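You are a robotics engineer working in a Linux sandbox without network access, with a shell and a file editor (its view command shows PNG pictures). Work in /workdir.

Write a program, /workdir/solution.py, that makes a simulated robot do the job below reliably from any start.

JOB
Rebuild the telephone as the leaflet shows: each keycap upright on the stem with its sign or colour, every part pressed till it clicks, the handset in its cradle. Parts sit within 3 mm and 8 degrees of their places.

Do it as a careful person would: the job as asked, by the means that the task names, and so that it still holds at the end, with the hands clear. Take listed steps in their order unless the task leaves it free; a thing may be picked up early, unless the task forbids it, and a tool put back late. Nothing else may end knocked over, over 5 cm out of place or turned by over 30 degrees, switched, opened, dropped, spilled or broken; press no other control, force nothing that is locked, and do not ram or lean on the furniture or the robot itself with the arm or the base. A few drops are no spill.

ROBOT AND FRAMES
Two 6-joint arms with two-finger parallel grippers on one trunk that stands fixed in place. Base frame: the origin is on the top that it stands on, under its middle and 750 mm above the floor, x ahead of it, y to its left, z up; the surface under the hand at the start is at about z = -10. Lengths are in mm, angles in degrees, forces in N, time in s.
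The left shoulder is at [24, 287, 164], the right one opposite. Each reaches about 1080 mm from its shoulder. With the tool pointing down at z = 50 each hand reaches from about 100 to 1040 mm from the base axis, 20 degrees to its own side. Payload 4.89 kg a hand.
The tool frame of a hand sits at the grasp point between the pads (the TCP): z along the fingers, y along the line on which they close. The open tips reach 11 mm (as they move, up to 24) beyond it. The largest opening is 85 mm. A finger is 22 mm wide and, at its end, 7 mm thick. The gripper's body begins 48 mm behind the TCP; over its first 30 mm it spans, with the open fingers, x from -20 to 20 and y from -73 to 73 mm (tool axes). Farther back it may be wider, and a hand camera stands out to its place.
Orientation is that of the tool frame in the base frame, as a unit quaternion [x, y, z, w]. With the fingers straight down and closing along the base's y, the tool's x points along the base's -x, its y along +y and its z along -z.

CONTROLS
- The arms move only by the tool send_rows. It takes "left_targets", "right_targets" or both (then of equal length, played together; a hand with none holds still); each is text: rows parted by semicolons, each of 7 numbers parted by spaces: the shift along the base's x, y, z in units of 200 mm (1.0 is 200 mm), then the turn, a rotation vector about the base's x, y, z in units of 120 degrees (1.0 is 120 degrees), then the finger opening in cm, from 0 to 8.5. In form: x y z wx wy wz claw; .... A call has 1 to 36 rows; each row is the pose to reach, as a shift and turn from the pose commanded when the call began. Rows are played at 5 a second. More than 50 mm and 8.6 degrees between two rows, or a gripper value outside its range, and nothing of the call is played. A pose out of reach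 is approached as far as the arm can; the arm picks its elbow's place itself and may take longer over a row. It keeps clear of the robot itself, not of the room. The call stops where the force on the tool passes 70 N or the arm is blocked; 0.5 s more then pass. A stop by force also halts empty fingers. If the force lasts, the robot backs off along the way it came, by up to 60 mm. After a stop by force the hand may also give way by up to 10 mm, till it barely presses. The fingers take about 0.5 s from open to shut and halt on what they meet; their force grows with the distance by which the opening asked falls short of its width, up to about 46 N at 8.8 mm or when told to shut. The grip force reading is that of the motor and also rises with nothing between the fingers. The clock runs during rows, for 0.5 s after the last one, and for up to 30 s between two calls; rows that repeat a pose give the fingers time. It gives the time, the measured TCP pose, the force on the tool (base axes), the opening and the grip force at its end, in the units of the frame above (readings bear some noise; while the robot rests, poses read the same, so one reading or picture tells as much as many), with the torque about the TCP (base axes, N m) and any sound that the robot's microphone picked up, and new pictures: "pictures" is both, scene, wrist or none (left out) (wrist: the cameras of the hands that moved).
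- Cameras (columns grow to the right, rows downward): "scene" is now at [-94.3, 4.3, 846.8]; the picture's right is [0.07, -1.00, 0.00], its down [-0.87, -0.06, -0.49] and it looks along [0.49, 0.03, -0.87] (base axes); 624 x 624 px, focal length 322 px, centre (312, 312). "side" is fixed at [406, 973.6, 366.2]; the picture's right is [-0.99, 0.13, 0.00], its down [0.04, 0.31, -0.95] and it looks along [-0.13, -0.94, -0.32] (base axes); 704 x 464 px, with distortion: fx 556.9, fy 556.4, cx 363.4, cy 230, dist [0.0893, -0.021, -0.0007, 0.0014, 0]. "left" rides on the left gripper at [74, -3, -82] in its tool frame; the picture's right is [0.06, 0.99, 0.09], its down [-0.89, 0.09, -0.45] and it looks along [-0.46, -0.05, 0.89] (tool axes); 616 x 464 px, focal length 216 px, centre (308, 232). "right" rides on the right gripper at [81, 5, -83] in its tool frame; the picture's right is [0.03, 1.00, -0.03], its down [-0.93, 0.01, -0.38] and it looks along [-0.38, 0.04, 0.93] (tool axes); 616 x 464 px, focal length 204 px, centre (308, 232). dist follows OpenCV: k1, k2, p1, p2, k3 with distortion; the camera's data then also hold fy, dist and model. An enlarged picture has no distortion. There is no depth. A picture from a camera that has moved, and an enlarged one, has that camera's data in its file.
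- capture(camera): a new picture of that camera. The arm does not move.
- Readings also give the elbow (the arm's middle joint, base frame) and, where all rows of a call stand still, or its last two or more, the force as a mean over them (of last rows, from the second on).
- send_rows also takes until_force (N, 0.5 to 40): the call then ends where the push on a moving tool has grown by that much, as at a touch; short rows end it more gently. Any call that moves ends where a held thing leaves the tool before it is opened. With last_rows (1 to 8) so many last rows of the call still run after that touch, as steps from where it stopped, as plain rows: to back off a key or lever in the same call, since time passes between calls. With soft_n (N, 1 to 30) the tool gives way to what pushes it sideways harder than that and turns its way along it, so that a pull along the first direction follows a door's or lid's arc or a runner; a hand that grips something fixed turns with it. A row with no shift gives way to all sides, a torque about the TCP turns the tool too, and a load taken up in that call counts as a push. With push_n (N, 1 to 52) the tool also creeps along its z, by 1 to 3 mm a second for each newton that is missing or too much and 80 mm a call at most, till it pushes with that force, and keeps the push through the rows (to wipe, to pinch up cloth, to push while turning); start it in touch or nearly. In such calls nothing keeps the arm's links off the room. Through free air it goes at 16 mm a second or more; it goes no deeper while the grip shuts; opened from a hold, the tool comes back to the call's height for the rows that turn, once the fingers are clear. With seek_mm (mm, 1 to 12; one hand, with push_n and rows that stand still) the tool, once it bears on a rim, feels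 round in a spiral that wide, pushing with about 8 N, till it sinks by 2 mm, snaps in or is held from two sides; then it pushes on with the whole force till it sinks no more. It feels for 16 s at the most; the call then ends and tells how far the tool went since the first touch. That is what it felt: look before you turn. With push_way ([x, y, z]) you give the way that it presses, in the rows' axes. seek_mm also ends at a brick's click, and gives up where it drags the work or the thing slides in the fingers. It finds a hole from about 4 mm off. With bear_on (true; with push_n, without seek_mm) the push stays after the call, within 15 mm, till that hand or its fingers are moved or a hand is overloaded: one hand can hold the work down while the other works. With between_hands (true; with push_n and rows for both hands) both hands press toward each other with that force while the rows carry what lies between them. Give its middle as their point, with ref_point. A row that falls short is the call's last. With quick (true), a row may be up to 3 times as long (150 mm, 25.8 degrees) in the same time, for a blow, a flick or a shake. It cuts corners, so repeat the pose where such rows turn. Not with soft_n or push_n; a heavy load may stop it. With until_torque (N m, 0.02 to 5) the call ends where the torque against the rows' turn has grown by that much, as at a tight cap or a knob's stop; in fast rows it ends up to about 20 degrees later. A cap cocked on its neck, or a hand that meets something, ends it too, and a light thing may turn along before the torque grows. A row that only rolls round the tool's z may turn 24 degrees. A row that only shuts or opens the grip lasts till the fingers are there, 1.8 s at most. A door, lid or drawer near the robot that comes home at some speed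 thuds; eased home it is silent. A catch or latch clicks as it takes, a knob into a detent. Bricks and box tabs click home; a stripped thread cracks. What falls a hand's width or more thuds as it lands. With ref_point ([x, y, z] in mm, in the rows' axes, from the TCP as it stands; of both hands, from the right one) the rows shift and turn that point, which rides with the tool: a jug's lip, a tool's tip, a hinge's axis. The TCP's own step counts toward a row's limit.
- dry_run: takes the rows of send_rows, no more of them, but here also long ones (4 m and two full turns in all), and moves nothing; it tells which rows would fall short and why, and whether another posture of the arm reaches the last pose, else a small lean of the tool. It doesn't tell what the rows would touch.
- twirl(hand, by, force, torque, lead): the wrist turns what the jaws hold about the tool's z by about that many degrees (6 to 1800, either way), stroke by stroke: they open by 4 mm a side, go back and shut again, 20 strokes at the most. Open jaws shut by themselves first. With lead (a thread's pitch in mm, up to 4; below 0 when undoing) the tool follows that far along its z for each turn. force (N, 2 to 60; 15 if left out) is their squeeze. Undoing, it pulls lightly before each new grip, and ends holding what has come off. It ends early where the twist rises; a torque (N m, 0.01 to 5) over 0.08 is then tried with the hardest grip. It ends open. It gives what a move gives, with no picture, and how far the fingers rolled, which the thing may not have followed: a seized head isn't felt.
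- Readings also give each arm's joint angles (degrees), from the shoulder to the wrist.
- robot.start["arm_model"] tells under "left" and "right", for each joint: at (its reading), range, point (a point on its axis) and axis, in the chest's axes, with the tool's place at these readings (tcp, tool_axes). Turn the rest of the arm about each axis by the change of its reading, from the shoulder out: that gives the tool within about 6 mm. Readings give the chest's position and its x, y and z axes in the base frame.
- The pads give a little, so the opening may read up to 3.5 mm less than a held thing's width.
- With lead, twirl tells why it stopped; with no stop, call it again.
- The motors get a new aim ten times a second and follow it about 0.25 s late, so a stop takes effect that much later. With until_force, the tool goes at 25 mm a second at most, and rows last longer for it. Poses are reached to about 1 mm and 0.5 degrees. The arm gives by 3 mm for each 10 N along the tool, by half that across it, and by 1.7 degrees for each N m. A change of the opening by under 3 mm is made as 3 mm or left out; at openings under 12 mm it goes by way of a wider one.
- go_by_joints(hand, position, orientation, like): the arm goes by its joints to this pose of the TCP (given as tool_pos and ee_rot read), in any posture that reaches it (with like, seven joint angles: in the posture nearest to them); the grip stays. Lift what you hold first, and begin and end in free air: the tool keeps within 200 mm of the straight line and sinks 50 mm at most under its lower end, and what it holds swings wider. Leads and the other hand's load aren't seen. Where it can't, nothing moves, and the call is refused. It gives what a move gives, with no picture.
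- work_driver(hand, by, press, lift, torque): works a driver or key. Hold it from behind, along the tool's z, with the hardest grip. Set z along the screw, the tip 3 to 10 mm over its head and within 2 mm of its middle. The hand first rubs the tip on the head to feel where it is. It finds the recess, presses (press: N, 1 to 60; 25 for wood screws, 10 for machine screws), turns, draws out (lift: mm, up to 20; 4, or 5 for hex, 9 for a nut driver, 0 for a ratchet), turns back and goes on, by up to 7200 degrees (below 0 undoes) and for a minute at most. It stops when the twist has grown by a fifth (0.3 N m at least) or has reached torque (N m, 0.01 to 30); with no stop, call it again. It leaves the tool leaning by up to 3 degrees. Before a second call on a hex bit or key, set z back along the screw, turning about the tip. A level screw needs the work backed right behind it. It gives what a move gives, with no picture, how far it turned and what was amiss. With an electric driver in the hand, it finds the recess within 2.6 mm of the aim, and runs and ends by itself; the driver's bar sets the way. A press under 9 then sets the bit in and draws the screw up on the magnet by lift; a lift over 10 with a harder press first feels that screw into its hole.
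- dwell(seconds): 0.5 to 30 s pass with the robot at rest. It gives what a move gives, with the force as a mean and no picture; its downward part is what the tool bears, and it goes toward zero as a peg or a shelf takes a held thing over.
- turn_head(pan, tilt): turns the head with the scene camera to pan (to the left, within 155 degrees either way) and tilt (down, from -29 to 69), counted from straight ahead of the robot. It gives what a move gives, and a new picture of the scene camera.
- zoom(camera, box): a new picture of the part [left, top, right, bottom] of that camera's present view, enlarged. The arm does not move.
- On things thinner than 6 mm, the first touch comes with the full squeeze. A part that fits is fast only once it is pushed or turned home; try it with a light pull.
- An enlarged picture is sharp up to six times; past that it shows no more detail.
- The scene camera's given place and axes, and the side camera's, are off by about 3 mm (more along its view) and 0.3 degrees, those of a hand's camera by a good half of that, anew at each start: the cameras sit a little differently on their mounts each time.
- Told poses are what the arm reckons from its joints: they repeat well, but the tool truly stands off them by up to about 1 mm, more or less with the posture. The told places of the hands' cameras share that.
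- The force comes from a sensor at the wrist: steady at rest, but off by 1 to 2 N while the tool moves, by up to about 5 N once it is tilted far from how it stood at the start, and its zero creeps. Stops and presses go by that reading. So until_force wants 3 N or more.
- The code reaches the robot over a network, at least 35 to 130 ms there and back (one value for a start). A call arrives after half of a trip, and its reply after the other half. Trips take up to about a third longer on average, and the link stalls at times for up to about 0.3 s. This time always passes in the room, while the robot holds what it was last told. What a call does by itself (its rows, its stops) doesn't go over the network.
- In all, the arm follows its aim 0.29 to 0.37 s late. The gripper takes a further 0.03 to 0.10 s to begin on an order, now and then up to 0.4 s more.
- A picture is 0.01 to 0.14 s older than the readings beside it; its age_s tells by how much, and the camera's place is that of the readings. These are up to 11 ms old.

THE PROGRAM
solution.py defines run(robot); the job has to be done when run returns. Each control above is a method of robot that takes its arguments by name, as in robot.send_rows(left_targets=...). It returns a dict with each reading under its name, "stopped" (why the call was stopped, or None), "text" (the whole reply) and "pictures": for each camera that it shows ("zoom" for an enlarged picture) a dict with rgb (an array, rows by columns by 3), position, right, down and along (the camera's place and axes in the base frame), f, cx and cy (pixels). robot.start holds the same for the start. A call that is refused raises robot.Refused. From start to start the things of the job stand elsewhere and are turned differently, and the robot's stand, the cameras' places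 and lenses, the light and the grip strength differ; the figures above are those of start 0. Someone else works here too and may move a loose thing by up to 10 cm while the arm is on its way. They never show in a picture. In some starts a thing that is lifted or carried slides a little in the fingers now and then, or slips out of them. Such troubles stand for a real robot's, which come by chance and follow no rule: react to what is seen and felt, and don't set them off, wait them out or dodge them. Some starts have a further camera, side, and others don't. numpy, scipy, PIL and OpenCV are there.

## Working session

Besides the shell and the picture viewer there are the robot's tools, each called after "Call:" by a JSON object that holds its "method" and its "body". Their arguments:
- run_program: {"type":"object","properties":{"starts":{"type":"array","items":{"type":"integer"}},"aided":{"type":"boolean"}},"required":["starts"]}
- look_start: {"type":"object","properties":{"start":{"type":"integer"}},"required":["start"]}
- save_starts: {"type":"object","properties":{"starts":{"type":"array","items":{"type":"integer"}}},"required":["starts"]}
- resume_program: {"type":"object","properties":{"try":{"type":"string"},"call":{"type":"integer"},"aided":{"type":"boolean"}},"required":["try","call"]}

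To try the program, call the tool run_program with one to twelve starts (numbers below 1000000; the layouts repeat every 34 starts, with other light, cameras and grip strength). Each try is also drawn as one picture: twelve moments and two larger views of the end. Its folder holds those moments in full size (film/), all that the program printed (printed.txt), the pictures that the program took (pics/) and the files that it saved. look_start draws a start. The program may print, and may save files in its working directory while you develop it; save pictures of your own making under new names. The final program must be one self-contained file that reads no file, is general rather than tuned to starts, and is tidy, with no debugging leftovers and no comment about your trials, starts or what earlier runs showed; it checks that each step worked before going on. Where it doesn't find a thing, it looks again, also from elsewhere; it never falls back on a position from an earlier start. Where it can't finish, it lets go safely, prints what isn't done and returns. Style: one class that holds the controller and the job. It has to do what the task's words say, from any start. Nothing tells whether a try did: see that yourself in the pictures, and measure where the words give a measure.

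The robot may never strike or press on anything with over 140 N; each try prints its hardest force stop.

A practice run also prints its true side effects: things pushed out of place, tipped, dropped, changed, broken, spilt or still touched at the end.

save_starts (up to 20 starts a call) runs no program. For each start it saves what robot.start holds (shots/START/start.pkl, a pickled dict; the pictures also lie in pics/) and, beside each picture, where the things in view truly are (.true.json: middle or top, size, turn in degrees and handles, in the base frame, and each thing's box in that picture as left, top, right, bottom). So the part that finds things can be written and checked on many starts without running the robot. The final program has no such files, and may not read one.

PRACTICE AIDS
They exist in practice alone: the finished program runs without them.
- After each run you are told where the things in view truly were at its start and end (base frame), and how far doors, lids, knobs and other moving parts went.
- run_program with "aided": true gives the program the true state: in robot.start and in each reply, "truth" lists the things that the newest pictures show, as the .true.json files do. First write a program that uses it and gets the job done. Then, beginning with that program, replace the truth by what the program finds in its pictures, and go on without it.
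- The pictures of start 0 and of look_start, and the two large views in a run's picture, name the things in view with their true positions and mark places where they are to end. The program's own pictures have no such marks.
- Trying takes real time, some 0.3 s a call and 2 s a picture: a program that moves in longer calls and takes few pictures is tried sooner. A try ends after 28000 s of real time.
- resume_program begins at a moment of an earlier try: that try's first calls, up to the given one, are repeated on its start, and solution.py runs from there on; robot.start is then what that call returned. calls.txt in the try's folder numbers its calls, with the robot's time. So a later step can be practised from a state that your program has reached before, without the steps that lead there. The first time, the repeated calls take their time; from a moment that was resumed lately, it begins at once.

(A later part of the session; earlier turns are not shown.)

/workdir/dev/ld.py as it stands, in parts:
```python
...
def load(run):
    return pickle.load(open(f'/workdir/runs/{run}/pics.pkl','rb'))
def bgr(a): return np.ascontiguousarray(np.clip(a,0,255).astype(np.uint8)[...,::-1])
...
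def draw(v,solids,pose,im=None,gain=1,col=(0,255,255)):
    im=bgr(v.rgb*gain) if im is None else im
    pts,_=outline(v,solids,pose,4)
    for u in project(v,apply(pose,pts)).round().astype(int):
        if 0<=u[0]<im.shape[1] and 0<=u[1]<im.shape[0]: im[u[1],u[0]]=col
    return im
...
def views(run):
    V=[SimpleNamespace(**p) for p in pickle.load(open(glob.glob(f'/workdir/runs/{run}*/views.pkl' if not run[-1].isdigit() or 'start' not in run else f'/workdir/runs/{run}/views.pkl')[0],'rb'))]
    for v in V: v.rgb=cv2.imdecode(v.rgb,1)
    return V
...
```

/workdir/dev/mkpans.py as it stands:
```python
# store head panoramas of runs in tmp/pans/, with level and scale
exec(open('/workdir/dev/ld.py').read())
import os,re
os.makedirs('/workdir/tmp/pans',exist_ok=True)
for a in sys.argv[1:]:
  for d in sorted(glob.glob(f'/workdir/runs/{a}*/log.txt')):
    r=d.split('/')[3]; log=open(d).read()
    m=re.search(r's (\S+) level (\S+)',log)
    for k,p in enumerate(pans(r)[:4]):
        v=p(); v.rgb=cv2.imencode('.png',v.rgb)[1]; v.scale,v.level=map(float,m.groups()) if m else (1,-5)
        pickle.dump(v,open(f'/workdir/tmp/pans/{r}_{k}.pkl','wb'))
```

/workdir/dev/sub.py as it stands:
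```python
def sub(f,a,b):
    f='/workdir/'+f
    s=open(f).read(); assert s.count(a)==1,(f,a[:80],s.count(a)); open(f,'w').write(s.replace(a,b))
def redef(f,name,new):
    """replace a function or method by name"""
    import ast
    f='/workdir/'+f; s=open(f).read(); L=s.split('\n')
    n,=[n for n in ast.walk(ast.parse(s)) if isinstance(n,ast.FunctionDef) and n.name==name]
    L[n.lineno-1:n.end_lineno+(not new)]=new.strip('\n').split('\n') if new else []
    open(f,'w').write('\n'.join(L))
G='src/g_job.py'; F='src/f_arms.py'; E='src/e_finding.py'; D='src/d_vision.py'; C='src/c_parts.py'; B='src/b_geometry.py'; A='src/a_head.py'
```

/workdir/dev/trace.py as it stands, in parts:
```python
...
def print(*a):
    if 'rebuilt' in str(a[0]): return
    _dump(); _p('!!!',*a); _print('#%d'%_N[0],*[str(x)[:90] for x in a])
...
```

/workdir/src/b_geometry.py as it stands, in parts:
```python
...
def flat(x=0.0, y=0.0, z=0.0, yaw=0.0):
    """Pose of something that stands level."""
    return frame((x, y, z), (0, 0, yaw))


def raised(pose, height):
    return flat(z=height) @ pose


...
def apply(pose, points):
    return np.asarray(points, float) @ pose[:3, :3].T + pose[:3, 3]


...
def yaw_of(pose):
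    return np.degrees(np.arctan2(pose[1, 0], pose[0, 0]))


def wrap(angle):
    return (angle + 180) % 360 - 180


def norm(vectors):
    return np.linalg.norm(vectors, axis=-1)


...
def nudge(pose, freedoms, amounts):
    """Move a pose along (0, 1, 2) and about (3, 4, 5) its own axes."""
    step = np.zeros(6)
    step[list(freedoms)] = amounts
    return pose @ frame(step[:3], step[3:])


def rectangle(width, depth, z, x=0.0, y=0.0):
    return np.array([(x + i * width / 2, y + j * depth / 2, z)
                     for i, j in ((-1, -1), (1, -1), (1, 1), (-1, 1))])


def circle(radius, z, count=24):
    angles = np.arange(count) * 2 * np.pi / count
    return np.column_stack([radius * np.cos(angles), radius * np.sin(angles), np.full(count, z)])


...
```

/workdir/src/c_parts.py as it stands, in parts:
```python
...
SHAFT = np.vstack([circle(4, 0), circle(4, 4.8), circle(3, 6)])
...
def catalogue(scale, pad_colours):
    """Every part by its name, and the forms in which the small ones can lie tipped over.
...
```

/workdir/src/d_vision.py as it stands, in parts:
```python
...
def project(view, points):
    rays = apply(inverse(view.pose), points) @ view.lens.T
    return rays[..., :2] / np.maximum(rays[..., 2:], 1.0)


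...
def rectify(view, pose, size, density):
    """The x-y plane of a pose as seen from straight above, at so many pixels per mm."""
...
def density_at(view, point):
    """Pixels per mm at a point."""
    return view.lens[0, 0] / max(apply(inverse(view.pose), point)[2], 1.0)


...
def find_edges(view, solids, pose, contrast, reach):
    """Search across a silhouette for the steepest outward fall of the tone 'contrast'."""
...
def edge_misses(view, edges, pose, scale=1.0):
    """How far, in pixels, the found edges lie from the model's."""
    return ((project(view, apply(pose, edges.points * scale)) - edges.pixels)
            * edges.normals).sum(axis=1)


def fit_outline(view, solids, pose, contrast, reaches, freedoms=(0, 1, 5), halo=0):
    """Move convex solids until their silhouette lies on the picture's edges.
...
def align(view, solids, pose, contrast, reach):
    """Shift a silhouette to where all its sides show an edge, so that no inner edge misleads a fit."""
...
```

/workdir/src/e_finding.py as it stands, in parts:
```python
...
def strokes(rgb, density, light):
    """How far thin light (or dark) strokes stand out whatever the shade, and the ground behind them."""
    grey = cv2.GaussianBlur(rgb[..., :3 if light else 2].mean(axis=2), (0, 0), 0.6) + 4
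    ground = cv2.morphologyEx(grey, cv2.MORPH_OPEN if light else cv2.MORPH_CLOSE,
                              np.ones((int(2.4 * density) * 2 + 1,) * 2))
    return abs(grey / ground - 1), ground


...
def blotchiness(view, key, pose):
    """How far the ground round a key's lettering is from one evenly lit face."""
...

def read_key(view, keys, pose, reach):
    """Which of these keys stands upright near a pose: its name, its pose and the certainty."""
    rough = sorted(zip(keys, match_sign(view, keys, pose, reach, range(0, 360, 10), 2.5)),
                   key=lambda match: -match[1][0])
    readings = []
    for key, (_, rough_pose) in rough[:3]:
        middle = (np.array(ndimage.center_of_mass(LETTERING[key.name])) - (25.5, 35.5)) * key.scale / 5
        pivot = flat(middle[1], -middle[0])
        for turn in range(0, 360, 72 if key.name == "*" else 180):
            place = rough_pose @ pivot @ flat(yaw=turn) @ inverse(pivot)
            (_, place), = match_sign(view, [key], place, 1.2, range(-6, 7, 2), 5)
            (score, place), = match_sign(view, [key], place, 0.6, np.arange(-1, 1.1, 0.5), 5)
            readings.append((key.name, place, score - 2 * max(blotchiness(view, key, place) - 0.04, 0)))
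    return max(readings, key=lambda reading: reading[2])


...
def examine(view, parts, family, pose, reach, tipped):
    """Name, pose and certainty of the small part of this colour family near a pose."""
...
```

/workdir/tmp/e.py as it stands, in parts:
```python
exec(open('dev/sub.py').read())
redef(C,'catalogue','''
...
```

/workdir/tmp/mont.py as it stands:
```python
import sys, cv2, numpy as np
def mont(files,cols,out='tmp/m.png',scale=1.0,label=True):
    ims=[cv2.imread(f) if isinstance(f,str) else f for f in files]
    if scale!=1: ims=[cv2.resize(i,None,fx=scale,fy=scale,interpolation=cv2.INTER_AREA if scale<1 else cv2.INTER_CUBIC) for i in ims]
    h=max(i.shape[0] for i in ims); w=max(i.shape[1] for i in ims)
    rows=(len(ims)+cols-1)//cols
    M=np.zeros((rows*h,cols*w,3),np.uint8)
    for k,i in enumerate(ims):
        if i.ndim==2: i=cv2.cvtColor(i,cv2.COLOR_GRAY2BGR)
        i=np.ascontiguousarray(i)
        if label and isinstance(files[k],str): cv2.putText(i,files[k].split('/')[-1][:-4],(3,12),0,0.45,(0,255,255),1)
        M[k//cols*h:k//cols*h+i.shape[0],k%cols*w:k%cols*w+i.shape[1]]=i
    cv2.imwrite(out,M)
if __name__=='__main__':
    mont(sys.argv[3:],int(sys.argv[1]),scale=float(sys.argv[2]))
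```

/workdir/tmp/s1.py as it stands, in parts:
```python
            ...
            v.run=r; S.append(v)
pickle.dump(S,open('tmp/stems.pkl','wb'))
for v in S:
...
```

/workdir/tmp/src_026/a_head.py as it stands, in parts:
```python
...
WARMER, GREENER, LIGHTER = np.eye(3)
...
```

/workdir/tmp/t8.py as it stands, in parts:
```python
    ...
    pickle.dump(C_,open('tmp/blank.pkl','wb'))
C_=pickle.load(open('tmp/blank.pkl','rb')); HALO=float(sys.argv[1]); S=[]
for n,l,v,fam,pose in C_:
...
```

```bash
cd /workdir && python - <<'EOF'
exec(open('dev/sub.py').read())
sub(E,'''def read_key(view''','''def is_top_heavy(view, key, pose):
    """Whether a 0 or a # stands on its head: upright, they reach a little farther down than up."""
    top = rectify(view, raised(pose, key.height), (9 * key.scale, 10.4 * key.scale), 20 / key.scale)
    ink, _ = strokes(top, 20, False)
    rows = np.clip(2 * ink / (np.percentile(ink, 92) + 1e-3) - 0.5, 1e-6, 1).sum(axis=1)
    depths = (np.arange(len(rows)) - ndimage.center_of_mass(rows)) / 84
    return rows @ (depths ** 5 - depths ** 3) < 0


def read_key(view''')
sub(E,'''            readings.append((key.name, place, score - 2 * max(blotchiness(view, key, place) - 0.04, 0)))
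''','''            score -= 2 * max(blotchiness(view, key, place) - 0.04, 0)
            score -= 0.03 * (key.name in "0#" and is_top_heavy(view, key, place))
            readings.append((key.name, place, score))
''')
EOF
sed -i 's/is_top_heavy/is_inverted/' src/e_finding.py; cat > tmp/z6.py <<'EOF'
exec(open('/workdir/dev/ld.py').read())
R=[]
for run,n,v,pose in pickle.load(open('tmp/zero2.pkl','rb')):
    k,q,c=examine(v,catalogue(v.scale,['red','blue','green','yellow']),'neutral',pose@flat(2,1,0,77),14,False); R.append((k==n,abs(wrap(yaw_of(q)-yaw_of(pose))),c))
print(np.min(R,0),np.max(R,0))
EOF
python tmp/z6.py; sed -i 's/; HALO=float(sys.argv\[1\])/; HALO=0/' tmp/t8.py; python tmp/t8.py; ./build.sh dev/trace.py
```

```text
[1.   0.   0.97] [1.  0.5 1. ]
28_4 12 hook 0.85 vs 0.80 hook side
0 43 [[0.85 0.92 0.97]
 [0.05 0.12 0.19]]
```

Call:
{"method": "run_program", "body": {"starts": [37,39,40,41,42,43,44,46], "aided": true}}

```text
start 37: the program ran to its end; ended at 555 s after 396 calls; force stops 0; side effects: none; picture: runs/030_start37/film.png
truly, at the start (base frame, mm): telephone base middle [322.0, 10.0, 15.0], turned -95.0 degrees; washed handset middle [233.0, 432.0, 12.0], turned -65.0 degrees; one keycap middle [281.0, -230.0, 2.0], turned -86.0 degrees; two keycap middle [454.0, -244.0, 2.0], turned -18.0 degrees; three keycap middle [328.0, 150.0, 2.0], turned -174.0 degrees; four keycap middle [231.0, -127.0, 2.0], turned 85.0 degrees; five keycap middle [306.0, -157.0, 2.0], turned 20.0 degrees; six keycap middle [269.0, 164.0, 2.0], turned -162.0 degrees; seven keycap middle [113.0, -94.0, 2.0], turned -118.0 degrees; eight keycap middle [392.0, 293.0, 2.0], turned 47.0 degrees; nine keycap middle [174.0, -124.0,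 2.0], turned 62.0 degrees; star keycap middle [127.0, 78.0, 2.0], turned -20.0 degrees; zero keycap middle [311.0, 203.0, 2.0], turned 47.0 degrees; hash keycap middle [227.0, 302.0, 2.0], turned -86.0 degrees; help keycap middle [149.0, 246.0, 2.0], turned -42.0 degrees; reception keycap middle [135.0, -46.0, 2.0], turned -111.0 degrees
truly, at the end (base frame, mm): telephone base middle [321.0, 11.0, 15.0], turned -96.0 degrees; washed handset middle [329.0, 80.0, 43.0], turned -97.0 degrees; one keycap middle [318.0, 7.0, 33.0], turned -95.0 degrees; two keycap middle [315.0, -24.0, 33.0], turned -96.0 degrees; three keycap middle [312.0, -54.0, 33.0], turned -96.0 degrees; four keycap middle [294.0, 9.0, 33.0], turned -96.0 degrees; five keycap middle [291.0, -21.0, 33.0], turned -96.0 degrees; six keycap middle [288.0, -52.0, 33.0], turned -96.0 degrees; seven keycap middle [270.0, 12.0, 33.0], turned -95.0 degrees; eight keycap middle [267.0, -19.0, 33.0], turned -96.0 degrees; nine keycap middle [264.0, -49.0, 33.0], turned -96.0 degrees; star keycap middle [246.0, 14.0, 33.0], turned -96.0 degrees; zero keycap middle [243.0, -16.0, 33.0], turned -95.0 degrees; hash keycap middle [240.0, -47.0, 33.0], turned -96.0 degrees; help keycap middle [376.0, 10.0, 33.0], turned -96.0 degrees; reception keycap middle [374.0, -16.0, 33.0], turned -96.0 degrees
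#221 0: it has slid in the fingers
#264 7: it has slipped out of the fingers
seated 20 t=555 real=548 cpu=41

start 39: the program ran to its end; ended at 571 s after 359 calls; force stops 0; side effects: none; picture: runs/030_start39/film.png
truly, at the start (base frame, mm): telephone base middle [285.0, 81.0, 14.0], turned -103.0 degrees; washed handset middle [421.0, 350.0, 11.0], turned -10.0 degrees; one keycap middle [32.0, -156.0, 1.0], turned 167.0 degrees; two keycap middle [285.0, 434.0, 1.0], turned -4.0 degrees; three keycap middle [400.0, 528.0, 1.0], turned 89.0 degrees; four keycap middle [19.0, -77.0, 1.0], turned 130.0 degrees; five keycap middle [190.0, -164.0, 1.0], turned -40.0 degrees; six keycap middle [369.0, -127.0, 1.0], turned -177.0 degrees; seven keycap middle [319.0, -75.0, 1.0], turned -134.0 degrees; eight keycap middle [120.0, 40.0, 1.0], turned -17.0 degrees; nine keycap middle [243.0, 361.0, 1.0], turned 13.0 degrees; star keycap middle [156.0, -60.0, 1.0], turned -73.0 degrees; zero keycap middle [246.0, 244.0, 1.0], turned -100.0 degrees; hash keycap middle [252.0, 295.0, 1.0], turned -40.0 degrees; help keycap middle [243.0, -190.0, 1.0], turned -159.0 degrees; reception keycap middle [323.0, 269.0, 1.0], turned -39.0 degrees
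truly, at the end (base frame, mm): telephone base middle [285.0, 82.0, 14.0], turned -103.0 degrees; washed handset middle [299.0, 149.0, 42.0], turned 78.0 degrees; one keycap middle [282.0, 78.0, 32.0], turned -102.0 degrees; two keycap middle [275.0, 48.0, 32.0], turned -104.0 degrees; three keycap middle [269.0, 18.0, 32.0], turned -103.0 degrees; four keycap middle [259.0, 83.0, 32.0], turned -101.0 degrees; five keycap middle [252.0, 54.0, 32.0], turned -104.0 degrees; six keycap middle [245.0, 24.0, 32.0], turned -102.0 degrees; seven keycap middle [235.0, 89.0, 32.0], turned -103.0 degrees; eight keycap middle [228.0, 59.0, 32.0], turned -102.0 degrees; nine keycap middle [221.0, 29.0, 32.0], turned -103.0 degrees; star keycap middle [211.0, 94.0, 32.0], turned -104.0 degrees; zero keycap middle [205.0, 64.0, 32.0], turned -102.0 degrees; hash keycap middle [198.0, 35.0, 32.0], turned -103.0 degrees; help keycap middle [340.0, 74.0, 32.0], turned -103.0 degrees; reception keycap middle [334.0, 48.0, 32.0], turned -103.0 degrees
seated 20 t=571 real=540 cpu=46

start 40: the program ran to its end; ended at 590 s after 373 calls; force stops 0; side effects: none; picture: runs/030_start40/film.png
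truly, at the start (base frame, mm): telephone base middle [341.0, -48.0, 16.0], turned -84.0 degrees; washed handset middle [257.0, 311.0, 13.0], turned -72.0 degrees; one keycap middle [316.0, 226.0, 3.0], turned 110.0 degrees; two keycap middle [364.0, -256.0, 3.0], turned 19.0 degrees; three keycap middle [264.0, -280.0, 3.0], turned 98.0 degrees; four keycap middle [284.0, 193.0, 3.0], turned -37.0 degrees; five keycap middle [253.0, 139.0, 3.0], turned -39.0 degrees; six keycap middle [423.0, 357.0, 3.0], turned 147.0 degrees; seven keycap middle [129.0, -82.0, 3.0], turned -100.0 degrees; eight keycap middle [321.0, -261.0, 3.0], turned -161.0 degrees; nine keycap middle [141.0, -330.0, 3.0], turned 82.0 degrees; star keycap middle [303.0, -200.0, 3.0], turned 129.0 degrees; zero keycap middle [57.0, 246.0, 3.0], turned -63.0 degrees; hash keycap middle [204.0, 117.0, 3.0], turned -90.0 degrees; help keycap middle [369.0, 146.0, 3.0], turned 16.0 degrees; reception keycap middle [147.0, 29.0, 3.0], turned -113.0 degrees
truly, at the end (base frame, mm): telephone base middle [340.0, -52.0, 16.0], turned -83.0 degrees; washed handset middle [333.0, 15.0, 43.0], turned -84.0 degrees; one keycap middle [339.0, -57.0, 33.0], turned -82.0 degrees; two keycap middle [342.0, -87.0, 33.0], turned -83.0 degrees; three keycap middle [345.0, -117.0, 33.0], turned -83.0 degrees; four keycap middle [315.0, -60.0, 33.0], turned -83.0 degrees; five keycap middle [318.0, -90.0, 33.0], turned -84.0 degrees; six keycap middle [322.0, -119.0, 33.0], turned -83.0 degrees; seven keycap middle [291.0, -63.0, 33.0], turned -83.0 degrees; eight keycap middle [295.0, -92.0, 33.0], turned -83.0 degrees; nine keycap middle [298.0, -122.0, 33.0], turned -87.0 degrees; star keycap middle [268.0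, -65.0, 33.0], turned -84.0 degrees; zero keycap middle [271.0, -95.0, 33.0], turned -83.0 degrees; hash keycap middle [275.0, -125.0, 33.0], turned -83.0 degrees; help keycap middle [393.0, -42.0, 33.0], turned -83.0 degrees; reception keycap middle [396.0, -68.0, 33.0], turned -83.0 degrees
seated 20 t=590 real=582 cpu=38

start 41: the program ran to its end; ended at 622 s after 410 calls; force stops 0; side effects: none; picture: runs/030_start41/film.png
truly, at the start (base frame, mm): telephone base middle [312.0, -13.0, 15.0], turned -90.0 degrees; washed handset middle [241.0, 355.0, 12.0], turned -10.0 degrees; one keycap middle [298.0, 185.0, 1.0], turned -152.0 degrees; two keycap middle [247.0, -277.0, 1.0], turned 174.0 degrees; three keycap middle [439.0, 161.0, 1.0], turned 53.0 degrees; four keycap middle [208.0, 200.0, 1.0], turned 107.0 degrees; five keycap middle [94.0, -244.0, 1.0], turned -41.0 degrees; six keycap middle [137.0, -221.0, 1.0], turned -8.0 degrees; seven keycap middle [323.0, 387.0, 1.0], turned 94.0 degrees; eight keycap middle [112.0, -66.0, 1.0], turned -89.0 degrees; nine keycap middle [339.0, -238.0, 1.0], turned 132.0 degrees; star keycap middle [323.0, 236.0, 1.0], turned 61.0 degrees; zero keycap middle [132.0, 230.0, 1.0], turned 51.0 degrees; hash keycap middle [455.0, -165.0, 1.0], turned 159.0 degrees; help keycap middle [97.0, 107.0, 1.0], turned 167.0 degrees; reception keycap middle [29.0, 106.0, 1.0], turned -140.0 degrees
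truly, at the end (base frame, mm): telephone base middle [310.0, -14.0, 15.0], turned -90.0 degrees; washed handset middle [310.0, 63.0, 46.0], turned -89.0 degrees; one keycap middle [308.0, -20.0, 35.0], turned -89.0 degrees; two keycap middle [309.0, -54.0, 35.0], turned -89.0 degrees; three keycap middle [309.0, -88.0, 35.0], turned -90.0 degrees; four keycap middle [281.0, -20.0, 35.0], turned -90.0 degrees; five keycap middle [281.0, -54.0, 35.0], turned -90.0 degrees; six keycap middle [281.0, -89.0, 35.0], turned -89.0 degrees; seven keycap middle [254.0, -20.0, 35.0], turned -89.0 degrees; eight keycap middle [254.0, -54.0, 35.0], turned -89.0 degrees; nine keycap middle [254.0, -89.0, 35.0], turned -91.0 degrees; star keycap middle [226.0, -20.0, 35.0], turned -90.0 degrees; zero keycap middle [226.0, -55.0, 35.0], turned -91.0 degrees; hash keycap middle [227.0, -89.0, 35.0], turned -91.0 degrees; help keycap middle [373.0, -9.0, 35.0], turned -90.0 degrees; reception keycap middle [373.0, -39.0, 35.0], turned -90.0 degrees
#125 6: the fingers did not close on it squarely
#339 knob: the telephone is not where it was
seated 20 t=622 real=629 cpu=71

start 42: the program ran to its end; ended at 628 s after 404 calls; force stops 0; side effects: none; picture: runs/030_start42/film.png
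truly, at the start (base frame, mm): telephone base middle [343.0, -14.0, 14.0], turned 8.0 degrees; washed handset middle [299.0, 376.0, 11.0], turned 172.0 degrees; one keycap middle [375.0, -315.0, 0.0], turned -127.0 degrees; two keycap middle [101.0, 70.0, 0.0], turned -26.0 degrees; three keycap middle [368.0, -275.0, 0.0], turned 18.0 degrees; four keycap middle [371.0, 164.0, 0.0], turned -19.0 degrees; five keycap middle [301.0, 203.0, 0.0], turned -100.0 degrees; six keycap middle [157.0, 116.0, 0.0], turned -8.0 degrees; seven keycap middle [221.0, -326.0, 0.0], turned -49.0 degrees; eight keycap middle [129.0, 39.0, 0.0], turned 86.0 degrees; nine keycap middle [282.0, -338.0, 0.0], turned 8.0 degrees; star keycap middle [431.0, 424.0, 0.0], turned -134.0 degrees; zero keycap middle [182.0, -97.0, 0.0], turned 154.0 degrees; hash keycap middle [28.0, 180.0, 0.0], turned 37.0 degrees; help keycap middle [221.0, -284.0, 0.0], turned 176.0 degrees; reception keycap middle [130.0, -176.0, 0.0], turned 84.0 degrees
truly, at the end (base frame, mm): telephone base middle [344.0, -15.0, 14.0], turned 8.0 degrees; washed handset middle [269.0, -24.0, 45.0], turned -173.0 degrees; one keycap middle [350.0, -16.0, 34.0], turned 8.0 degrees; two keycap middle [383.0, -11.0, 34.0], turned 8.0 degrees; three keycap middle [417.0, -7.0, 34.0], turned 8.0 degrees; four keycap middle [353.0, -43.0, 34.0], turned 8.0 degrees; five keycap middle [387.0, -38.0, 34.0], turned 7.0 degrees; six keycap middle [421.0, -34.0, 34.0], turned 7.0 degrees; seven keycap middle [357.0, -70.0, 34.0], turned 8.0 degrees; eight keycap middle [391.0, -65.0, 34.0], turned 8.0 degrees; nine keycap middle [425.0, -61.0, 34.0], turned 7.0 degrees; star keycap middle [361.0, -97.0, 34.0], turned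 8.0 degrees; zero keycap middle [395.0, -92.0, 34.0], turned 8.0 degrees; hash keycap middle [428.0, -87.0, 34.0], turned 8.0 degrees; help keycap middle [330.0, 46.0, 34.0], turned 8.0 degrees; reception keycap middle [360.0, 50.0, 34.0], turned 8.0 degrees
#78 HELP: the fingers did not close on it squarely
#331 face plate: it has slid in the fingers
seated 20 t=628 real=617 cpu=46

start 43: the program ran to its end; ended at 608 s after 407 calls; force stops 0; side effects: none; picture: runs/030_start43/film.png
truly, at the start (base frame, mm): telephone base middle [306.0, -36.0, 18.0], turned -88.0 degrees; washed handset middle [319.0, 394.0, 15.0], turned -80.0 degrees; one keycap middle [282.0, -208.0, 4.0], turned -108.0 degrees; two keycap middle [190.0, -305.0, 4.0], turned 112.0 degrees; three keycap middle [440.0, 18.0, 4.0], turned -29.0 degrees; four keycap middle [318.0, 168.0, 4.0], turned -87.0 degrees; five keycap middle [259.0, 170.0, 4.0], turned -154.0 degrees; seven keycap middle [358.0, 233.0, 4.0], turned 25.0 degrees; eight keycap middle [138.0, 169.0, 4.0], turned -73.0 degrees; nine keycap middle [437.0, -215.0, 4.0], turned 119.0 degrees; star keycap middle [267.0, -291.0, 4.0], turned -170.0 degrees; zero keycap middle [72.0, 222.0, 4.0], turned 39.0 degrees; hash keycap middle [79.0, -64.0, 4.0], turned 174.0 degrees; help keycap middle [123.0, -52.0, 4.0], turned -56.0 degrees; reception keycap middle [196.0, 146.0, 4.0], turned 180.0 degrees; housekeeping keycap middle [363.0, -230.0, 4.0], turned 44.0 degrees
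truly, at the end (base frame, mm): telephone base middle [304.0, -35.0, 18.0], turned -89.0 degrees; washed handset middle [302.0, 36.0, 47.0], turned -89.0 degrees; one keycap middle [302.0, -40.0, 36.0], turned -88.0 degrees; two keycap middle [302.0, -72.0, 36.0], turned -89.0 degrees; three keycap middle [303.0, -104.0, 36.0], turned -89.0 degrees; four keycap middle [276.0, -41.0, 36.0], turned -89.0 degrees; five keycap middle [277.0, -73.0, 36.0], turned -89.0 degrees; six keycap middle [278.0, -105.0, 36.0], turned -89.0 degrees; seven keycap middle [251.0, -41.0, 36.0], turned -89.0 degrees; eight keycap middle [251.0, -73.0, 36.0], turned -89.0 degrees; nine keycap middle [252.0, -105.0, 36.0], turned -88.0 degrees; star keycap middle [225.0, -42.0, 36.0], turned -88.0 degrees; zero keycap middle [226.0, -74.0, 36.0], turned -89.0 degrees; hash keycap middle [227.0, -106.0, 36.0], turned -89.0 degrees; help keycap middle [361.0, -29.0, 36.0], turned -89.0 degrees; reception keycap middle [362.0, -57.0, 36.0], turned -88.0 degrees
#348 handset: it has slipped out of the fingers
#371 handset: the fingers came down on something
seated 20 t=608 real=609 cpu=45

start 44: the program ran to its end; ended at 582 s after 372 calls; force stops 0; side effects: none; picture: runs/030_start44/film.png
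truly, at the start (base frame, mm): telephone base middle [313.0, -114.0, 17.0], turned -88.0 degrees; washed handset middle [200.0, 304.0, 14.0], turned 119.0 degrees; one keycap middle [363.0, -337.0, 3.0], turned -98.0 degrees; two keycap middle [358.0, 74.0, 3.0], turned -1.0 degrees; three keycap middle [279.0, -342.0, 3.0], turned -98.0 degrees; four keycap middle [341.0, 291.0, 3.0], turned -107.0 degrees; five keycap middle [165.0, -332.0, 3.0], turned 108.0 degrees; six keycap middle [321.0, -251.0, 3.0], turned 136.0 degrees; seven keycap middle [85.0, -250.0, 3.0], turned 123.0 degrees; eight keycap middle [205.0, -365.0, 3.0], turned -157.0 degrees; nine keycap middle [85.0, 30.0, 3.0], turned 44.0 degrees; star keycap middle [304.0, -310.0, 3.0], turned -10.0 degrees; zero keycap middle [272.0, 109.0, 3.0], turned 152.0 degrees; hash keycap middle [267.0, 63.0, 3.0], turned -115.0 degrees; help keycap middle [168.0, -584.0, 3.0], turned 142.0 degrees; reception keycap middle [129.0, 196.0, 3.0], turned 105.0 degrees
truly, at the end (base frame, mm): telephone base middle [312.0, -115.0, 17.0], turned -88.0 degrees; washed handset middle [309.0, -41.0, 47.0], turned 92.0 degrees; one keycap middle [310.0, -120.0, 36.0], turned -87.0 degrees; two keycap middle [312.0, -153.0, 36.0], turned -87.0 degrees; three keycap middle [313.0, -186.0, 36.0], turned -88.0 degrees; four keycap middle [284.0, -121.0, 36.0], turned -87.0 degrees; five keycap middle [285.0, -154.0, 36.0], turned -88.0 degrees; six keycap middle [287.0, -187.0, 36.0], turned -86.0 degrees; seven keycap middle [258.0, -122.0, 36.0], turned -87.0 degrees; eight keycap middle [259.0, -155.0, 36.0], turned -87.0 degrees; nine keycap middle [261.0, -188.0, 36.0], turned -87.0 degrees; star keycap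 middle [232.0, -123.0, 36.0], turned -88.0 degrees; zero keycap middle [233.0, -156.0, 36.0], turned -87.0 degrees; hash keycap middle [234.0, -189.0, 36.0], turned -88.0 degrees; help keycap middle [371.0, -107.0, 36.0], turned -88.0 degrees; reception keycap middle [373.0, -136.0, 36.0], turned -88.0 degrees
seated 20 t=582 real=592 cpu=44

start 46: the program ran to its end; ended at 660 s after 399 calls; force stops 0; side effects: none; picture: runs/030_start46/film.png
truly, at the start (base frame, mm): telephone base middle [312.0, -139.0, 20.0], turned -89.0 degrees; washed handset middle [299.0, 207.0, 17.0], turned 90.0 degrees; one keycap middle [430.0, -573.0, 6.0], turned 87.0 degrees; two keycap middle [463.0, -12.0, 6.0], turned 166.0 degrees; three keycap middle [385.0, -273.0, 6.0], turned 55.0 degrees; four keycap middle [212.0, 4.0, 6.0], turned 19.0 degrees; five keycap middle [283.0, 61.0, 6.0], turned 131.0 degrees; six keycap middle [203.0, -402.0, 6.0], turned 174.0 degrees; seven keycap middle [132.0, -174.0, 6.0], turned -57.0 degrees; eight keycap middle [154.0, -264.0, 6.0], turned 110.0 degrees; nine keycap middle [414.0, -452.0, 6.0], turned 121.0 degrees; star keycap middle [432.0, 118.0, 6.0], turned -170.0 degrees; zero keycap middle [466.0, -330.0, 6.0], turned -70.0 degrees; hash keycap middle [55.0, -284.0, 6.0], turned 138.0 degrees; help keycap middle [121.0, -7.0, 6.0], turned -144.0 degrees; reception keycap middle [92.0, -140.0, 6.0], turned 110.0 degrees
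truly, at the end (base frame, mm): telephone base middle [313.0, -139.0, 20.0], turned -89.0 degrees; washed handset middle [312.0, -66.0, 49.0], turned 91.0 degrees; one keycap middle [311.0, -144.0, 39.0], turned -88.0 degrees; two keycap middle [312.0, -176.0, 39.0], turned -89.0 degrees; three keycap middle [312.0, -209.0, 39.0], turned -89.0 degrees; four keycap middle [285.0, -144.0, 39.0], turned -89.0 degrees; five keycap middle [286.0, -177.0, 39.0], turned -89.0 degrees; six keycap middle [286.0, -209.0, 39.0], turned -88.0 degrees; seven keycap middle [259.0, -145.0, 39.0], turned -88.0 degrees; eight keycap middle [260.0, -177.0, 39.0], turned -89.0 degrees; nine keycap middle [261.0, -210.0, 39.0], turned -90.0 degrees; star keycap middle [233.0, -145.0, 39.0], turned -89.0 degrees; zero keycap middle [234.0, -178.0, 39.0], turned -88.0 degrees; hash keycap middle [235.0, -210.0, 39.0], turned -88.0 degrees; help keycap middle [372.0, -132.0, 39.0], turned -89.0 degrees; reception keycap middle [372.0, -161.0, 39.0], turned -89.0 degrees
#334 knob: it cannot be made out
seated 20 t=660 real=633 cpu=64
```

```bash
cd /workdir && python dev/mkpans.py 030; rm -rf runs/030*/pics runs/029*/pics; for r in 41 42 43 46; do echo "== $r"; grep -B9 '!!!' runs/030_start$r/log.txt | cut -c1-170; done
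```

```text
== 41
  > measure 6
      pic 30 #121
      examine 6 (137.5 -220.9 -6.3|-9.1) 0.989
  < approach left w 19.4 lean -0 cost 3.0 direct True
  > pick
      #122 t=177.8 l n=5 [137.9, -221.2, 38.8] F [0.0, 0.1, 1.1] w 28.3   
      #123 t=179.6 l n=5 [137.8, -221.0, 22.2] F [-0.3, -0.6, 1.5] w 28.3   
      #124 t=180.9 l n=2 [137.7, -220.9, 22.2] F [-0.4, -0.7, 1.6] w 0.0   
      #125 t=182.2 l n=2 [137.7, -220.9, 22.2] F [-0.4, -0.4, 1.5] w 28.8   
!!! 6: the fingers did not close on it squarely
--
      #337 t=498.1 l n=3 [353.6, -296.4, 86.4] F [-0.4, -0.2, 0.5] w 19.1   
  < pick held (0.1 0.0 28.2|60.0)
  > insert
      #338 t=500.6 l n=9 [403.0, -34.0, 85.8] F [0.9, -0.7, -0.3] w 19.1   
  > seen_grip
  < seen_grip (0.1 0.0 28.2|60.0) d0.0
  > track_phone knob
      pic 80 #339
      fit_outline (308.7 -54.6 28.1|-89.7) d(0.2 0.1 0.0|-0.0) 0.69
!!! knob: the telephone is not where it was
== 42
  > measure HELP
      pic 18 #74
      examine HELP (220.2 -284.5 -7.1|176.0) 0.981
  < approach left w 14.9 lean -0 cost 4.7 direct True
  > pick
      #75 t=112.0 l n=5 [220.5, -284.8, 37.8] F [0.2, 0.4, 0.4] w 23.9   
      #76 t=113.8 l n=5 [220.7, -284.8, 21.6] F [0.6, 0.5, 0.7] w 23.9   
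      #77 t=115.1 l n=2 [220.7, -284.8, 21.7] F [1.1, 0.0, 0.7] w 0.0   
      #78 t=116.5 l n=2 [220.8, -284.8, 21.6] F [1.5, -0.2, 0.8] w 23.9   
!!! HELP: the fingers did not close on it squarely
--
  < seen_grip (-0.4 -0.3 31.4|0.1) d0.5
      #328 t=488.7 r n=5 [386.3, -467.5, 143.3] F [-0.4, -0.1, -0.7] w 17.2   
  < pick held (-0.4 -0.3 31.4|0.1)
  > insert
      #329 t=493.5 r n=20 [404.7, -144.4, 142.9] F [-0.9, -0.1, -0.3] w 16.8   
      #330 t=496.5 r n=11 [300.7, 9.5, 143.7] F [-0.5, 0.0, -0.3] w 16.8   
  > seen_grip
      pic 77 #331
      fit_outline (301.8 9.6 112.3|7.4) d(1.4 -0.3 0.0|-0.2) 0.50
!!! face plate: it has slid in the fingers
== 43
      fit_large (317.8 395.3 -1.6|100.8) 0.995
  < approach right w 32.0 lean -0 cost 2.0 direct True
  > pick
      #345 t=527.3 r n=4 [318.0, 395.2, 76.1] F [-0.6, -0.3, 1.1] w 40.8   
      #346 t=529.9 r n=9 [318.0, 395.4, 39.2] F [-0.4, 0.4, 0.9] w 40.8   
      #347 t=531.3 r n=2 [317.9, 395.4, 39.3] F [-1.3, -0.7, 3.5] w 31.9   
  > seen_grip
  < seen_grip (0.1 -0.0 40.9|90.0) d0.0
      #348 t=533.1 r n=5 [317.7, 395.4, 149.2] F [-0.3, -0.7, 0.0] w 0.0  stopped in row 5 (right hand): the held thing left the tool; the commanded pose is now the measu
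!!! handset: it has slipped out of the fingers
--
      route via 1
      #368 t=553.4 r n=26 [317.0, 395.1, 103.3] F [-0.7, 0.0, 0.2] w 40.8   
  > measure handset
      pic 83 #369
      fit_large (317.2 396.0 -1.6|101.2) 0.997
  < approach right w 32.0 lean -0 cost 2.0 direct True
  > pick
      #370 t=555.2 r n=4 [317.2, 396.1, 76.1] F [-0.6, -0.6, -0.3] w 40.8   
      #371 t=557.4 r n=9 [317.5, 396.3, 54.3] F [-0.3, 0.0, 1.4] w 40.8  stopped in row 8 (right hand): the force on the tool changed by as much as was asked; the command
!!! handset: the fingers came down on something
== 46
      examine knob (372.5 -393.4 0.8|-125.3) 0.956
      #331 t=545.6 r n=4 [372.4, -393.4, 93.4] F [0.4, -0.2, -0.6] w 26.7   
  > measure knob
      pic 84 #332
      examine knob (372.8 -393.7 0.8|-110.5) 0.956
      #333 t=549.1 r n=4 [372.8, -393.4, 92.5] F [-0.5, -0.5, -0.7] w 26.7   
  > measure knob
      pic 85 #334
      examine knob (373.0 -393.7 0.8|-95.4) 0.965
!!! knob: it cannot be made out
```

```bash
cd /workdir && sed -n '/> mount 9/,/> mount/p' runs/030_start40/log.txt | cut -c1-170; grep -E "fit_outline|> mount" runs/030_start40/log.txt | paste - - | cut -c1-110
```

```text
  > mount 9
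  > approach 9
  > park
      #274 t=403.5 r n=19 [-73.5, -174.9, 705.3] F [0.3, -0.2, 0.2] w 20.8   
      route via 1
      #275 t=408.6 l n=20 [109.3, -45.3, 401.3] F [-1.3, 0.0, -0.6] w 20.8   
      #276 t=411.6 l n=11 [145.2, -287.5, 89.5] F [-2.9, -0.3, -1.4] w 20.8   
  > measure 9
      pic 70 #277
      examine 9 (141.2 -330.5 -2.8|81.7) 0.982
  < approach left w 13.0 lean 30 cost 64.9 direct True
  > pick
      #278 t=414.1 l n=6 [143.8, -314.9, 40.3] F [-2.8, -0.5, -1.3] w 20.8   
      #279 t=415.9 l n=5 [141.8, -324.5, 25.1] F [-2.8, -0.5, -1.3] w 20.8   
      #280 t=417.2 l n=2 [141.8, -324.5, 25.1] F [-2.8, -0.4, -1.4] w 12.8   
  > seen_grip
      pic 71 #281
  < seen_grip (-8.3 -0.2 27.4|-179.4) d0.5
      #282 t=418.8 l n=3 [147.8, -287.3, 89.3] F [-2.5, -0.7, -2.1] w 12.8   
  < pick held (-8.3 -0.2 27.4|-179.4)
  > insert
      #283 t=424.6 l n=25 [299.2, -127.7, 89.0] F [1.5, 0.9, 1.9] w 12.8   
  > seen_grip
      pic 72 #284
  < seen_grip (-8.4 -0.2 27.4|178.8) d0.2
  > track_phone 9
      pic 73 #285
      fit_outline (341.7 -85.5 27.0|-83.5) d(-0.5 -0.1 0.0|0.2) 0.91
      #286 t=427.4 l n=7 [298.8, -126.9, 57.5] F [1.8, 0.7, 3.4] w 12.8  stopped in row 7 (left hand): the force on the tool changed by as much as was asked; the commande
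  > press 30
      #287 t=429.0 l n=4 [298.8, -127.2, 57.3] F [-1.8, 7.8, 30.5] w 12.8   
      #288 t=430.0 l n=1 [298.8, -127.0, 57.3] F [1.2, 1.8, 5.8] w 12.8   
      #289 t=431.4 l n=2 [298.8, -127.1, 57.6] F [1.6, 0.5, 3.7] w 16.4   
      #290 t=432.5 l n=2 [298.9, -127.1, 91.4] F [1.6, 1.2, 1.9] w 17.2   
  > press_from_above 9
      #291 t=434.5 l n=6 [297.9, -120.8, 87.4] F [-0.1, 0.2, 0.1] w 0.0   
      #292 t=436.8 l n=8 [298.1, -120.7, 64.9] F [-0.4, 0.0, 1.8] w 0.0  stopped in row 8 (left hand): the force on the tool changed by as much as was asked; the commande
  > press 56
      #293 t=439.0 l n=7 [298.2, -120.9, 63.3] F [-7.5, 10.6, 44.4] w 0.0 snap  
      #294 t=439.9 l n=1 [298.1, -120.8, 63.8] F [-0.4, 0.6, 4.0] w 0.0   
      #295 t=441.1 l n=2 [298.0, -120.4, 87.7] F [-0.1, -0.3, -0.3] w 0.0   
  > mount face plate
  > mount HELP	      fit_outline (342.3 -82.6 27.0|-84.1) d(-0.2 -0.2 0.0|-0.0) 0.72
  > mount FOOD	      fit_outline (342.8 -82.8 27.0|-84.1) d(0.3 0.5 0.0|0.0) 0.71
  > mount MAID	      fit_outline (342.1 -82.5 27.0|-84.1) d(-0.4 -0.6 0.0|-0.0) 0.88
  > mount DESK	      fit_outline (342.3 -82.6 27.0|-84.2) d(0.2 0.1 0.0|-0.1) 0.82
  > mount 5	      fit_outline (342.6 -82.9 27.0|-84.1) d(0.3 0.3 0.0|0.1) 0.93
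  > mount 4	      fit_outline (342.6 -83.3 27.0|-84.1) d(0.4 -0.1 0.0|0.0) 0.89
  > mount 3	      fit_outline (342.2 -83.6 27.0|-83.9) d(0.3 -0.4 0.0|0.2) 0.82
  > mount 2	      fit_outline (342.4 -83.8 27.0|-83.9) d(0.2 0.1 0.0|-0.0) 0.86
  > mount 1	      fit_outline (342.1 -85.0 27.0|-84.0) d(1.2 -0.4 0.0|-0.1) 0.80
  > mount 6	      fit_outline (342.4 -84.9 27.0|-83.9) d(-0.1 0.3 0.0|0.0) 0.89
  > mount #	      fit_outline (342.8 -85.1 27.0|-84.1) d(0.3 0.4 0.0|-0.1) 0.98
  > mount *	      fit_outline (342.1 -85.6 27.0|-84.0) d(0.4 -0.8 0.0|0.0) 0.55
  > mount 8	      fit_outline (342.1 -85.2 27.0|-83.8) d(-0.4 0.1 0.0|0.2) 0.74
  > mount 7	      fit_outline (342.4 -85.1 27.0|-83.7) d(-0.2 0.4 0.0|0.1) 0.91
  > mount 0	      fit_outline (341.9 -86.0 27.0|-83.7) d(0.9 -0.7 0.0|0.1) 0.66
  > mount 9	      fit_outline (341.7 -85.5 27.0|-83.5) d(-0.5 -0.1 0.0|0.2) 0.91
  > mount face plate	      fit_outline (361.8 -404.9 -2.8|98.3) d(-0.4 0.2 0.0|-0.1) 1.00
      fit_outline (360.5 -2.6 115.7|-83.2) d(0.0 -0.0 0.0|0.1) 1.00	      fit_outline (342.1 -87.0 27.0|-83.5)
  > mount hook cap	      fit_outline (342.4 -87.0 27.0|-83.5) d(0.0 -0.2 0.0|-0.0) 1.00
  > mount knob	      fit_outline (341.5 -87.3 27.0|-83.5) d(-0.1 0.0 0.0|-0.0) 1.00
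  > mount handset	      fit_outline (341.5 -86.8 27.0|-83.6) d(-0.5 0.1 0.0|-0.1) 1.00
```

```bash
cd /workdir && grep -E "examine 6 " runs/030_start41/log.txt; grep -E "examine HELP" runs/030_start42/log.txt; sed -n '/#371/,$p' runs/030_start43/log.txt | grep -E "fit_large| n=9" | cut -c1-100; cat > tmp/t7.py <<'EOF'
exec(open('/workdir/dev/ld.py').read())
ims=[]
v=views('030_start41')[80]; p=catalogue(v.scale,['red','blue','green','yellow'])
mark=v.scale*SHAFT+p['knob'].seats[0][:3,3]; q=align(v,[mark],v.phone,LIGHTER,6); q,s=fit_outline(v,[mark],q,LIGHTER,(.8,.6),(0,1)); im=draw(v,[mark],q,gain=1.5); ims.append(cv2.resize(im[116:348,154:462],None,fx=2,fy=2))
v=views('030_start42')[77]; ims.append(bgr(v.rgb*1.5))
V=views('030_start43'); ims+=[bgr(V[83].rgb*1.5),bgr(V[84].rgb*1.5)]
mont(ims,2,scale=1)
EOF
python tmp/t7.py
```

```text
      examine 6 (137.5 -220.9 -6.3|-9.1) 0.989
      examine 6 (154.0 -284.7 -6.3|-7.8) 0.989
      examine HELP (220.2 -284.5 -7.1|176.0) 0.981
      examine HELP (174.3 -310.0 -7.1|170.5) 0.982
      #371 t=557.4 r n=9 [317.5, 396.3, 54.3] F [-0.3, 0.0, 1.4] w 40.8  stopped in row 8 (right han
      fit_large (254.5 345.6 -1.6|102.3) 0.995
      #395 t=582.5 r n=9 [254.5, 345.9, 39.5] F [-0.5, -0.4, -0.1] w 40.8   
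```

View /workdir/tmp/m.png

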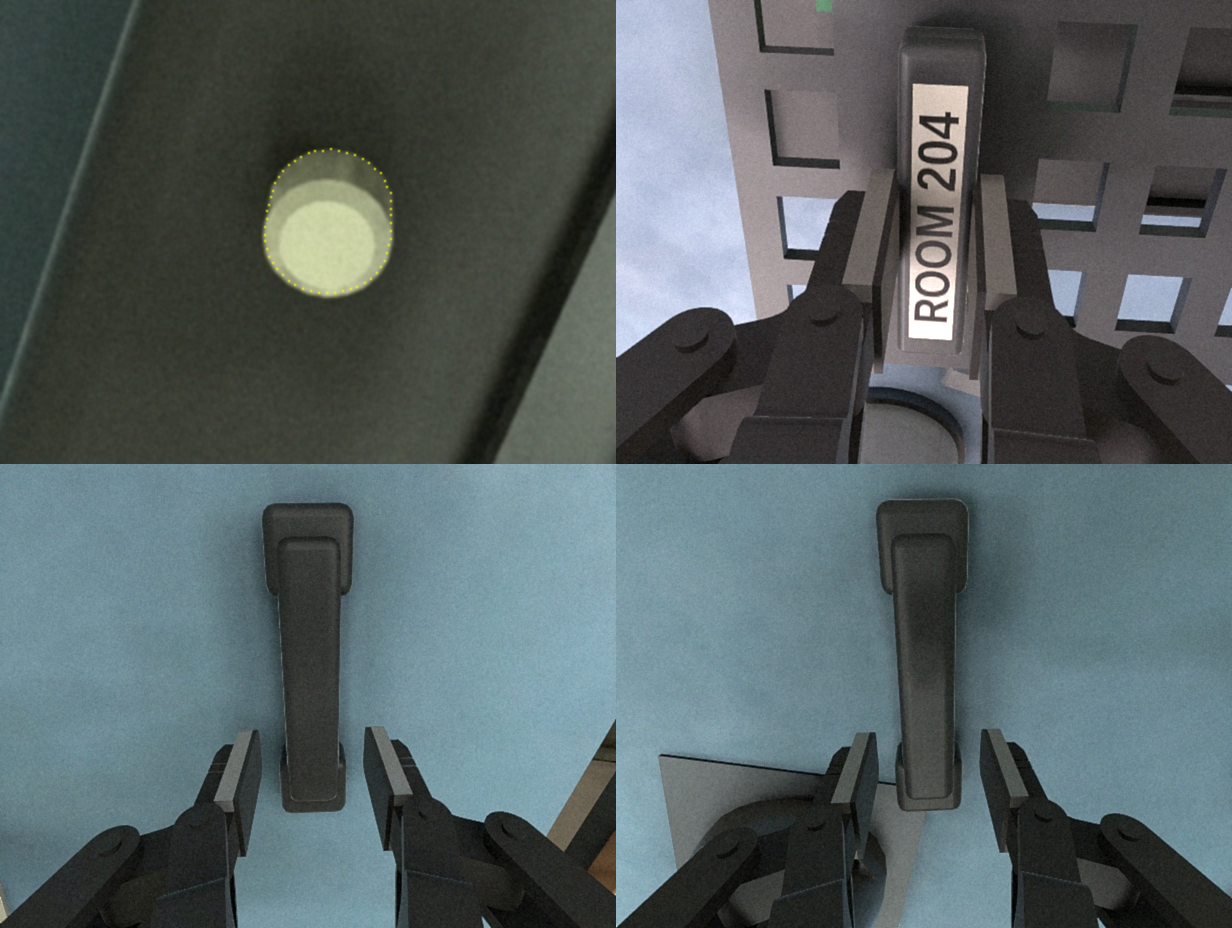

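```bash
cd /workdir && cat > tmp/t11.py <<'EOF'
exec(open('/workdir/dev/ld.py').read())
import os
if not os.path.exists('tmp/stems.pkl'):
    D=[]
    for f in sorted(glob.glob('runs/02[1268]_*/views.pkl')+glob.glob('runs/030*/views.pkl')):
        for v in views(f.split('/')[1]):
            if v.tag=='track_phone' and v.held[0] in('knob','hook cap'): v.truth=None; v.run=f.split('/')[1]; D.append(v)
    pickle.dump(D,open('tmp/stems.pkl','wb'))
D=pickle.load(open('tmp/stems.pkl','rb'))
def shaft(x): return np.vstack([circle(x[0],0),circle(x[0],x[1]),circle(x[2],x[3])])
def stem(x): return np.vstack([rectangle(x[0],x[4],0),rectangle(x[0],x[4],x[1]),rectangle(x[0]-x[2],x[4]-x[2],x[3])])
for name,fn,x0 in (('knob',shaft,[4,4.8,3,6,0]),('hook cap',stem,[8,4.8,2,6,5])):
    x0=np.array(x0,float); x=x0.copy(); Q=[]
    for it in range(3):
        L=[]
        for v in D:
            if v.held[0]!=name: continue
            o=catalogue(v.scale,['red','blue','green','yellow'])[name].seats[0][:3,3]; m=v.scale*fn(x)+o
            q=align(v,[m],v.phone,LIGHTER,6); q,s=fit_outline(v,[m],q,LIGHTER,(.8,.6),(0,1),halo=1.5*(it==2)); L.append((v,o,q,s,find_edges(v,[m],q,LIGHTER,.5)))
        Q.append([l[2][:2,3] for l in L]); print(name,x,np.sort([l[3] for l in L])[:10],np.sort(norm(np.subtract(Q[-1],Q[0])))[-3:])
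        if it: continue
        def res(y):
            out=[1*(y[:5]-x0)]
            for k,(v,o,q,s,e) in enumerate(L):
                px=project(v,apply(nudge(q,(0,1),y[5+2*k:7+2*k]),v.scale*fn(y[:5])+o))
                h=px[cv2.convexHull(np.float32(px),returnPoints=False)[:,0]]; sd=np.roll(h,-1,0)-h; n=sd[:,::-1]*(1,-1)/norm(sd)[:,None]
                out.append(((e.pixels[:,None]-h)*n).sum(2).max(1))
            return np.concatenate(out)
        x=least_squares(res,np.r_[x,np.zeros(2*len(L))],loss='cauchy',max_nfev=15).x[:5].round(1)
EOF
python tmp/t11.py
```

```text
knob [4.  4.8 3.  6.  0. ] [0.   0.96 0.96 0.97 1.   1.   1.   1.   1.   1.  ] [0. 0. 0.]
knob [4.1 5.  3.  6.  0. ] [0.   0.96 0.96 0.97 1.   1.   1.   1.   1.   1.  ] [0.05 0.08 9.02]
knob [4.1 5.  3.  6.  0. ] [0.   0.96 0.96 0.97 1.   1.   1.   1.   1.   1.  ] [0.05 0.08 9.02]
hook cap [8.  4.8 2.  6.  5. ] [0.89 0.94 0.94 0.97 1.   1.   1.   1.   1.   1.  ] [0. 0. 0.]
hook cap [8.2 4.4 2.3 6.  5.2] [0.92 0.94 1.   1.   1.   1.   1.   1.   1.   1.  ] [0.1  0.11 0.12]
hook cap [8.2 4.4 2.3 6.  5.2] [0.94 0.95 1.   1.   1.   1.   1.   1.   1.   1.  ] [0.1  0.11 0.12]
```

```bash
cd /workdir && cat > tmp/t12.py <<'EOF'
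exec(open('/workdir/dev/ld.py').read())
D=pickle.load(open('tmp/stems.pkl','rb')); print(len(D))
for v in D:
    if v.held[0]!='knob': continue
    o=catalogue(v.scale,['red','blue','green','yellow'])['knob'].seats[0][:3,3]; m=v.scale*SHAFT+o
    q0=align(v,[m],v.phone,LIGHTER,6); q,s=fit_outline(v,[m],q0,LIGHTER,(.8,.6),(0,1))
    if s<.9 or v.run=='030_start41':
        e=find_edges(v,[m],q,LIGHTER,.6)
        print(v.run,v.n,s,density_at(v,q[:3,3]),density_at(v,apply(q,o)),np.round(edge_misses(v,e,q),1) if s else '')
EOF
python tmp/t12.py
```

```text
28
020_start7 616 0.0 7.452622381412975 7.446629026211 
```

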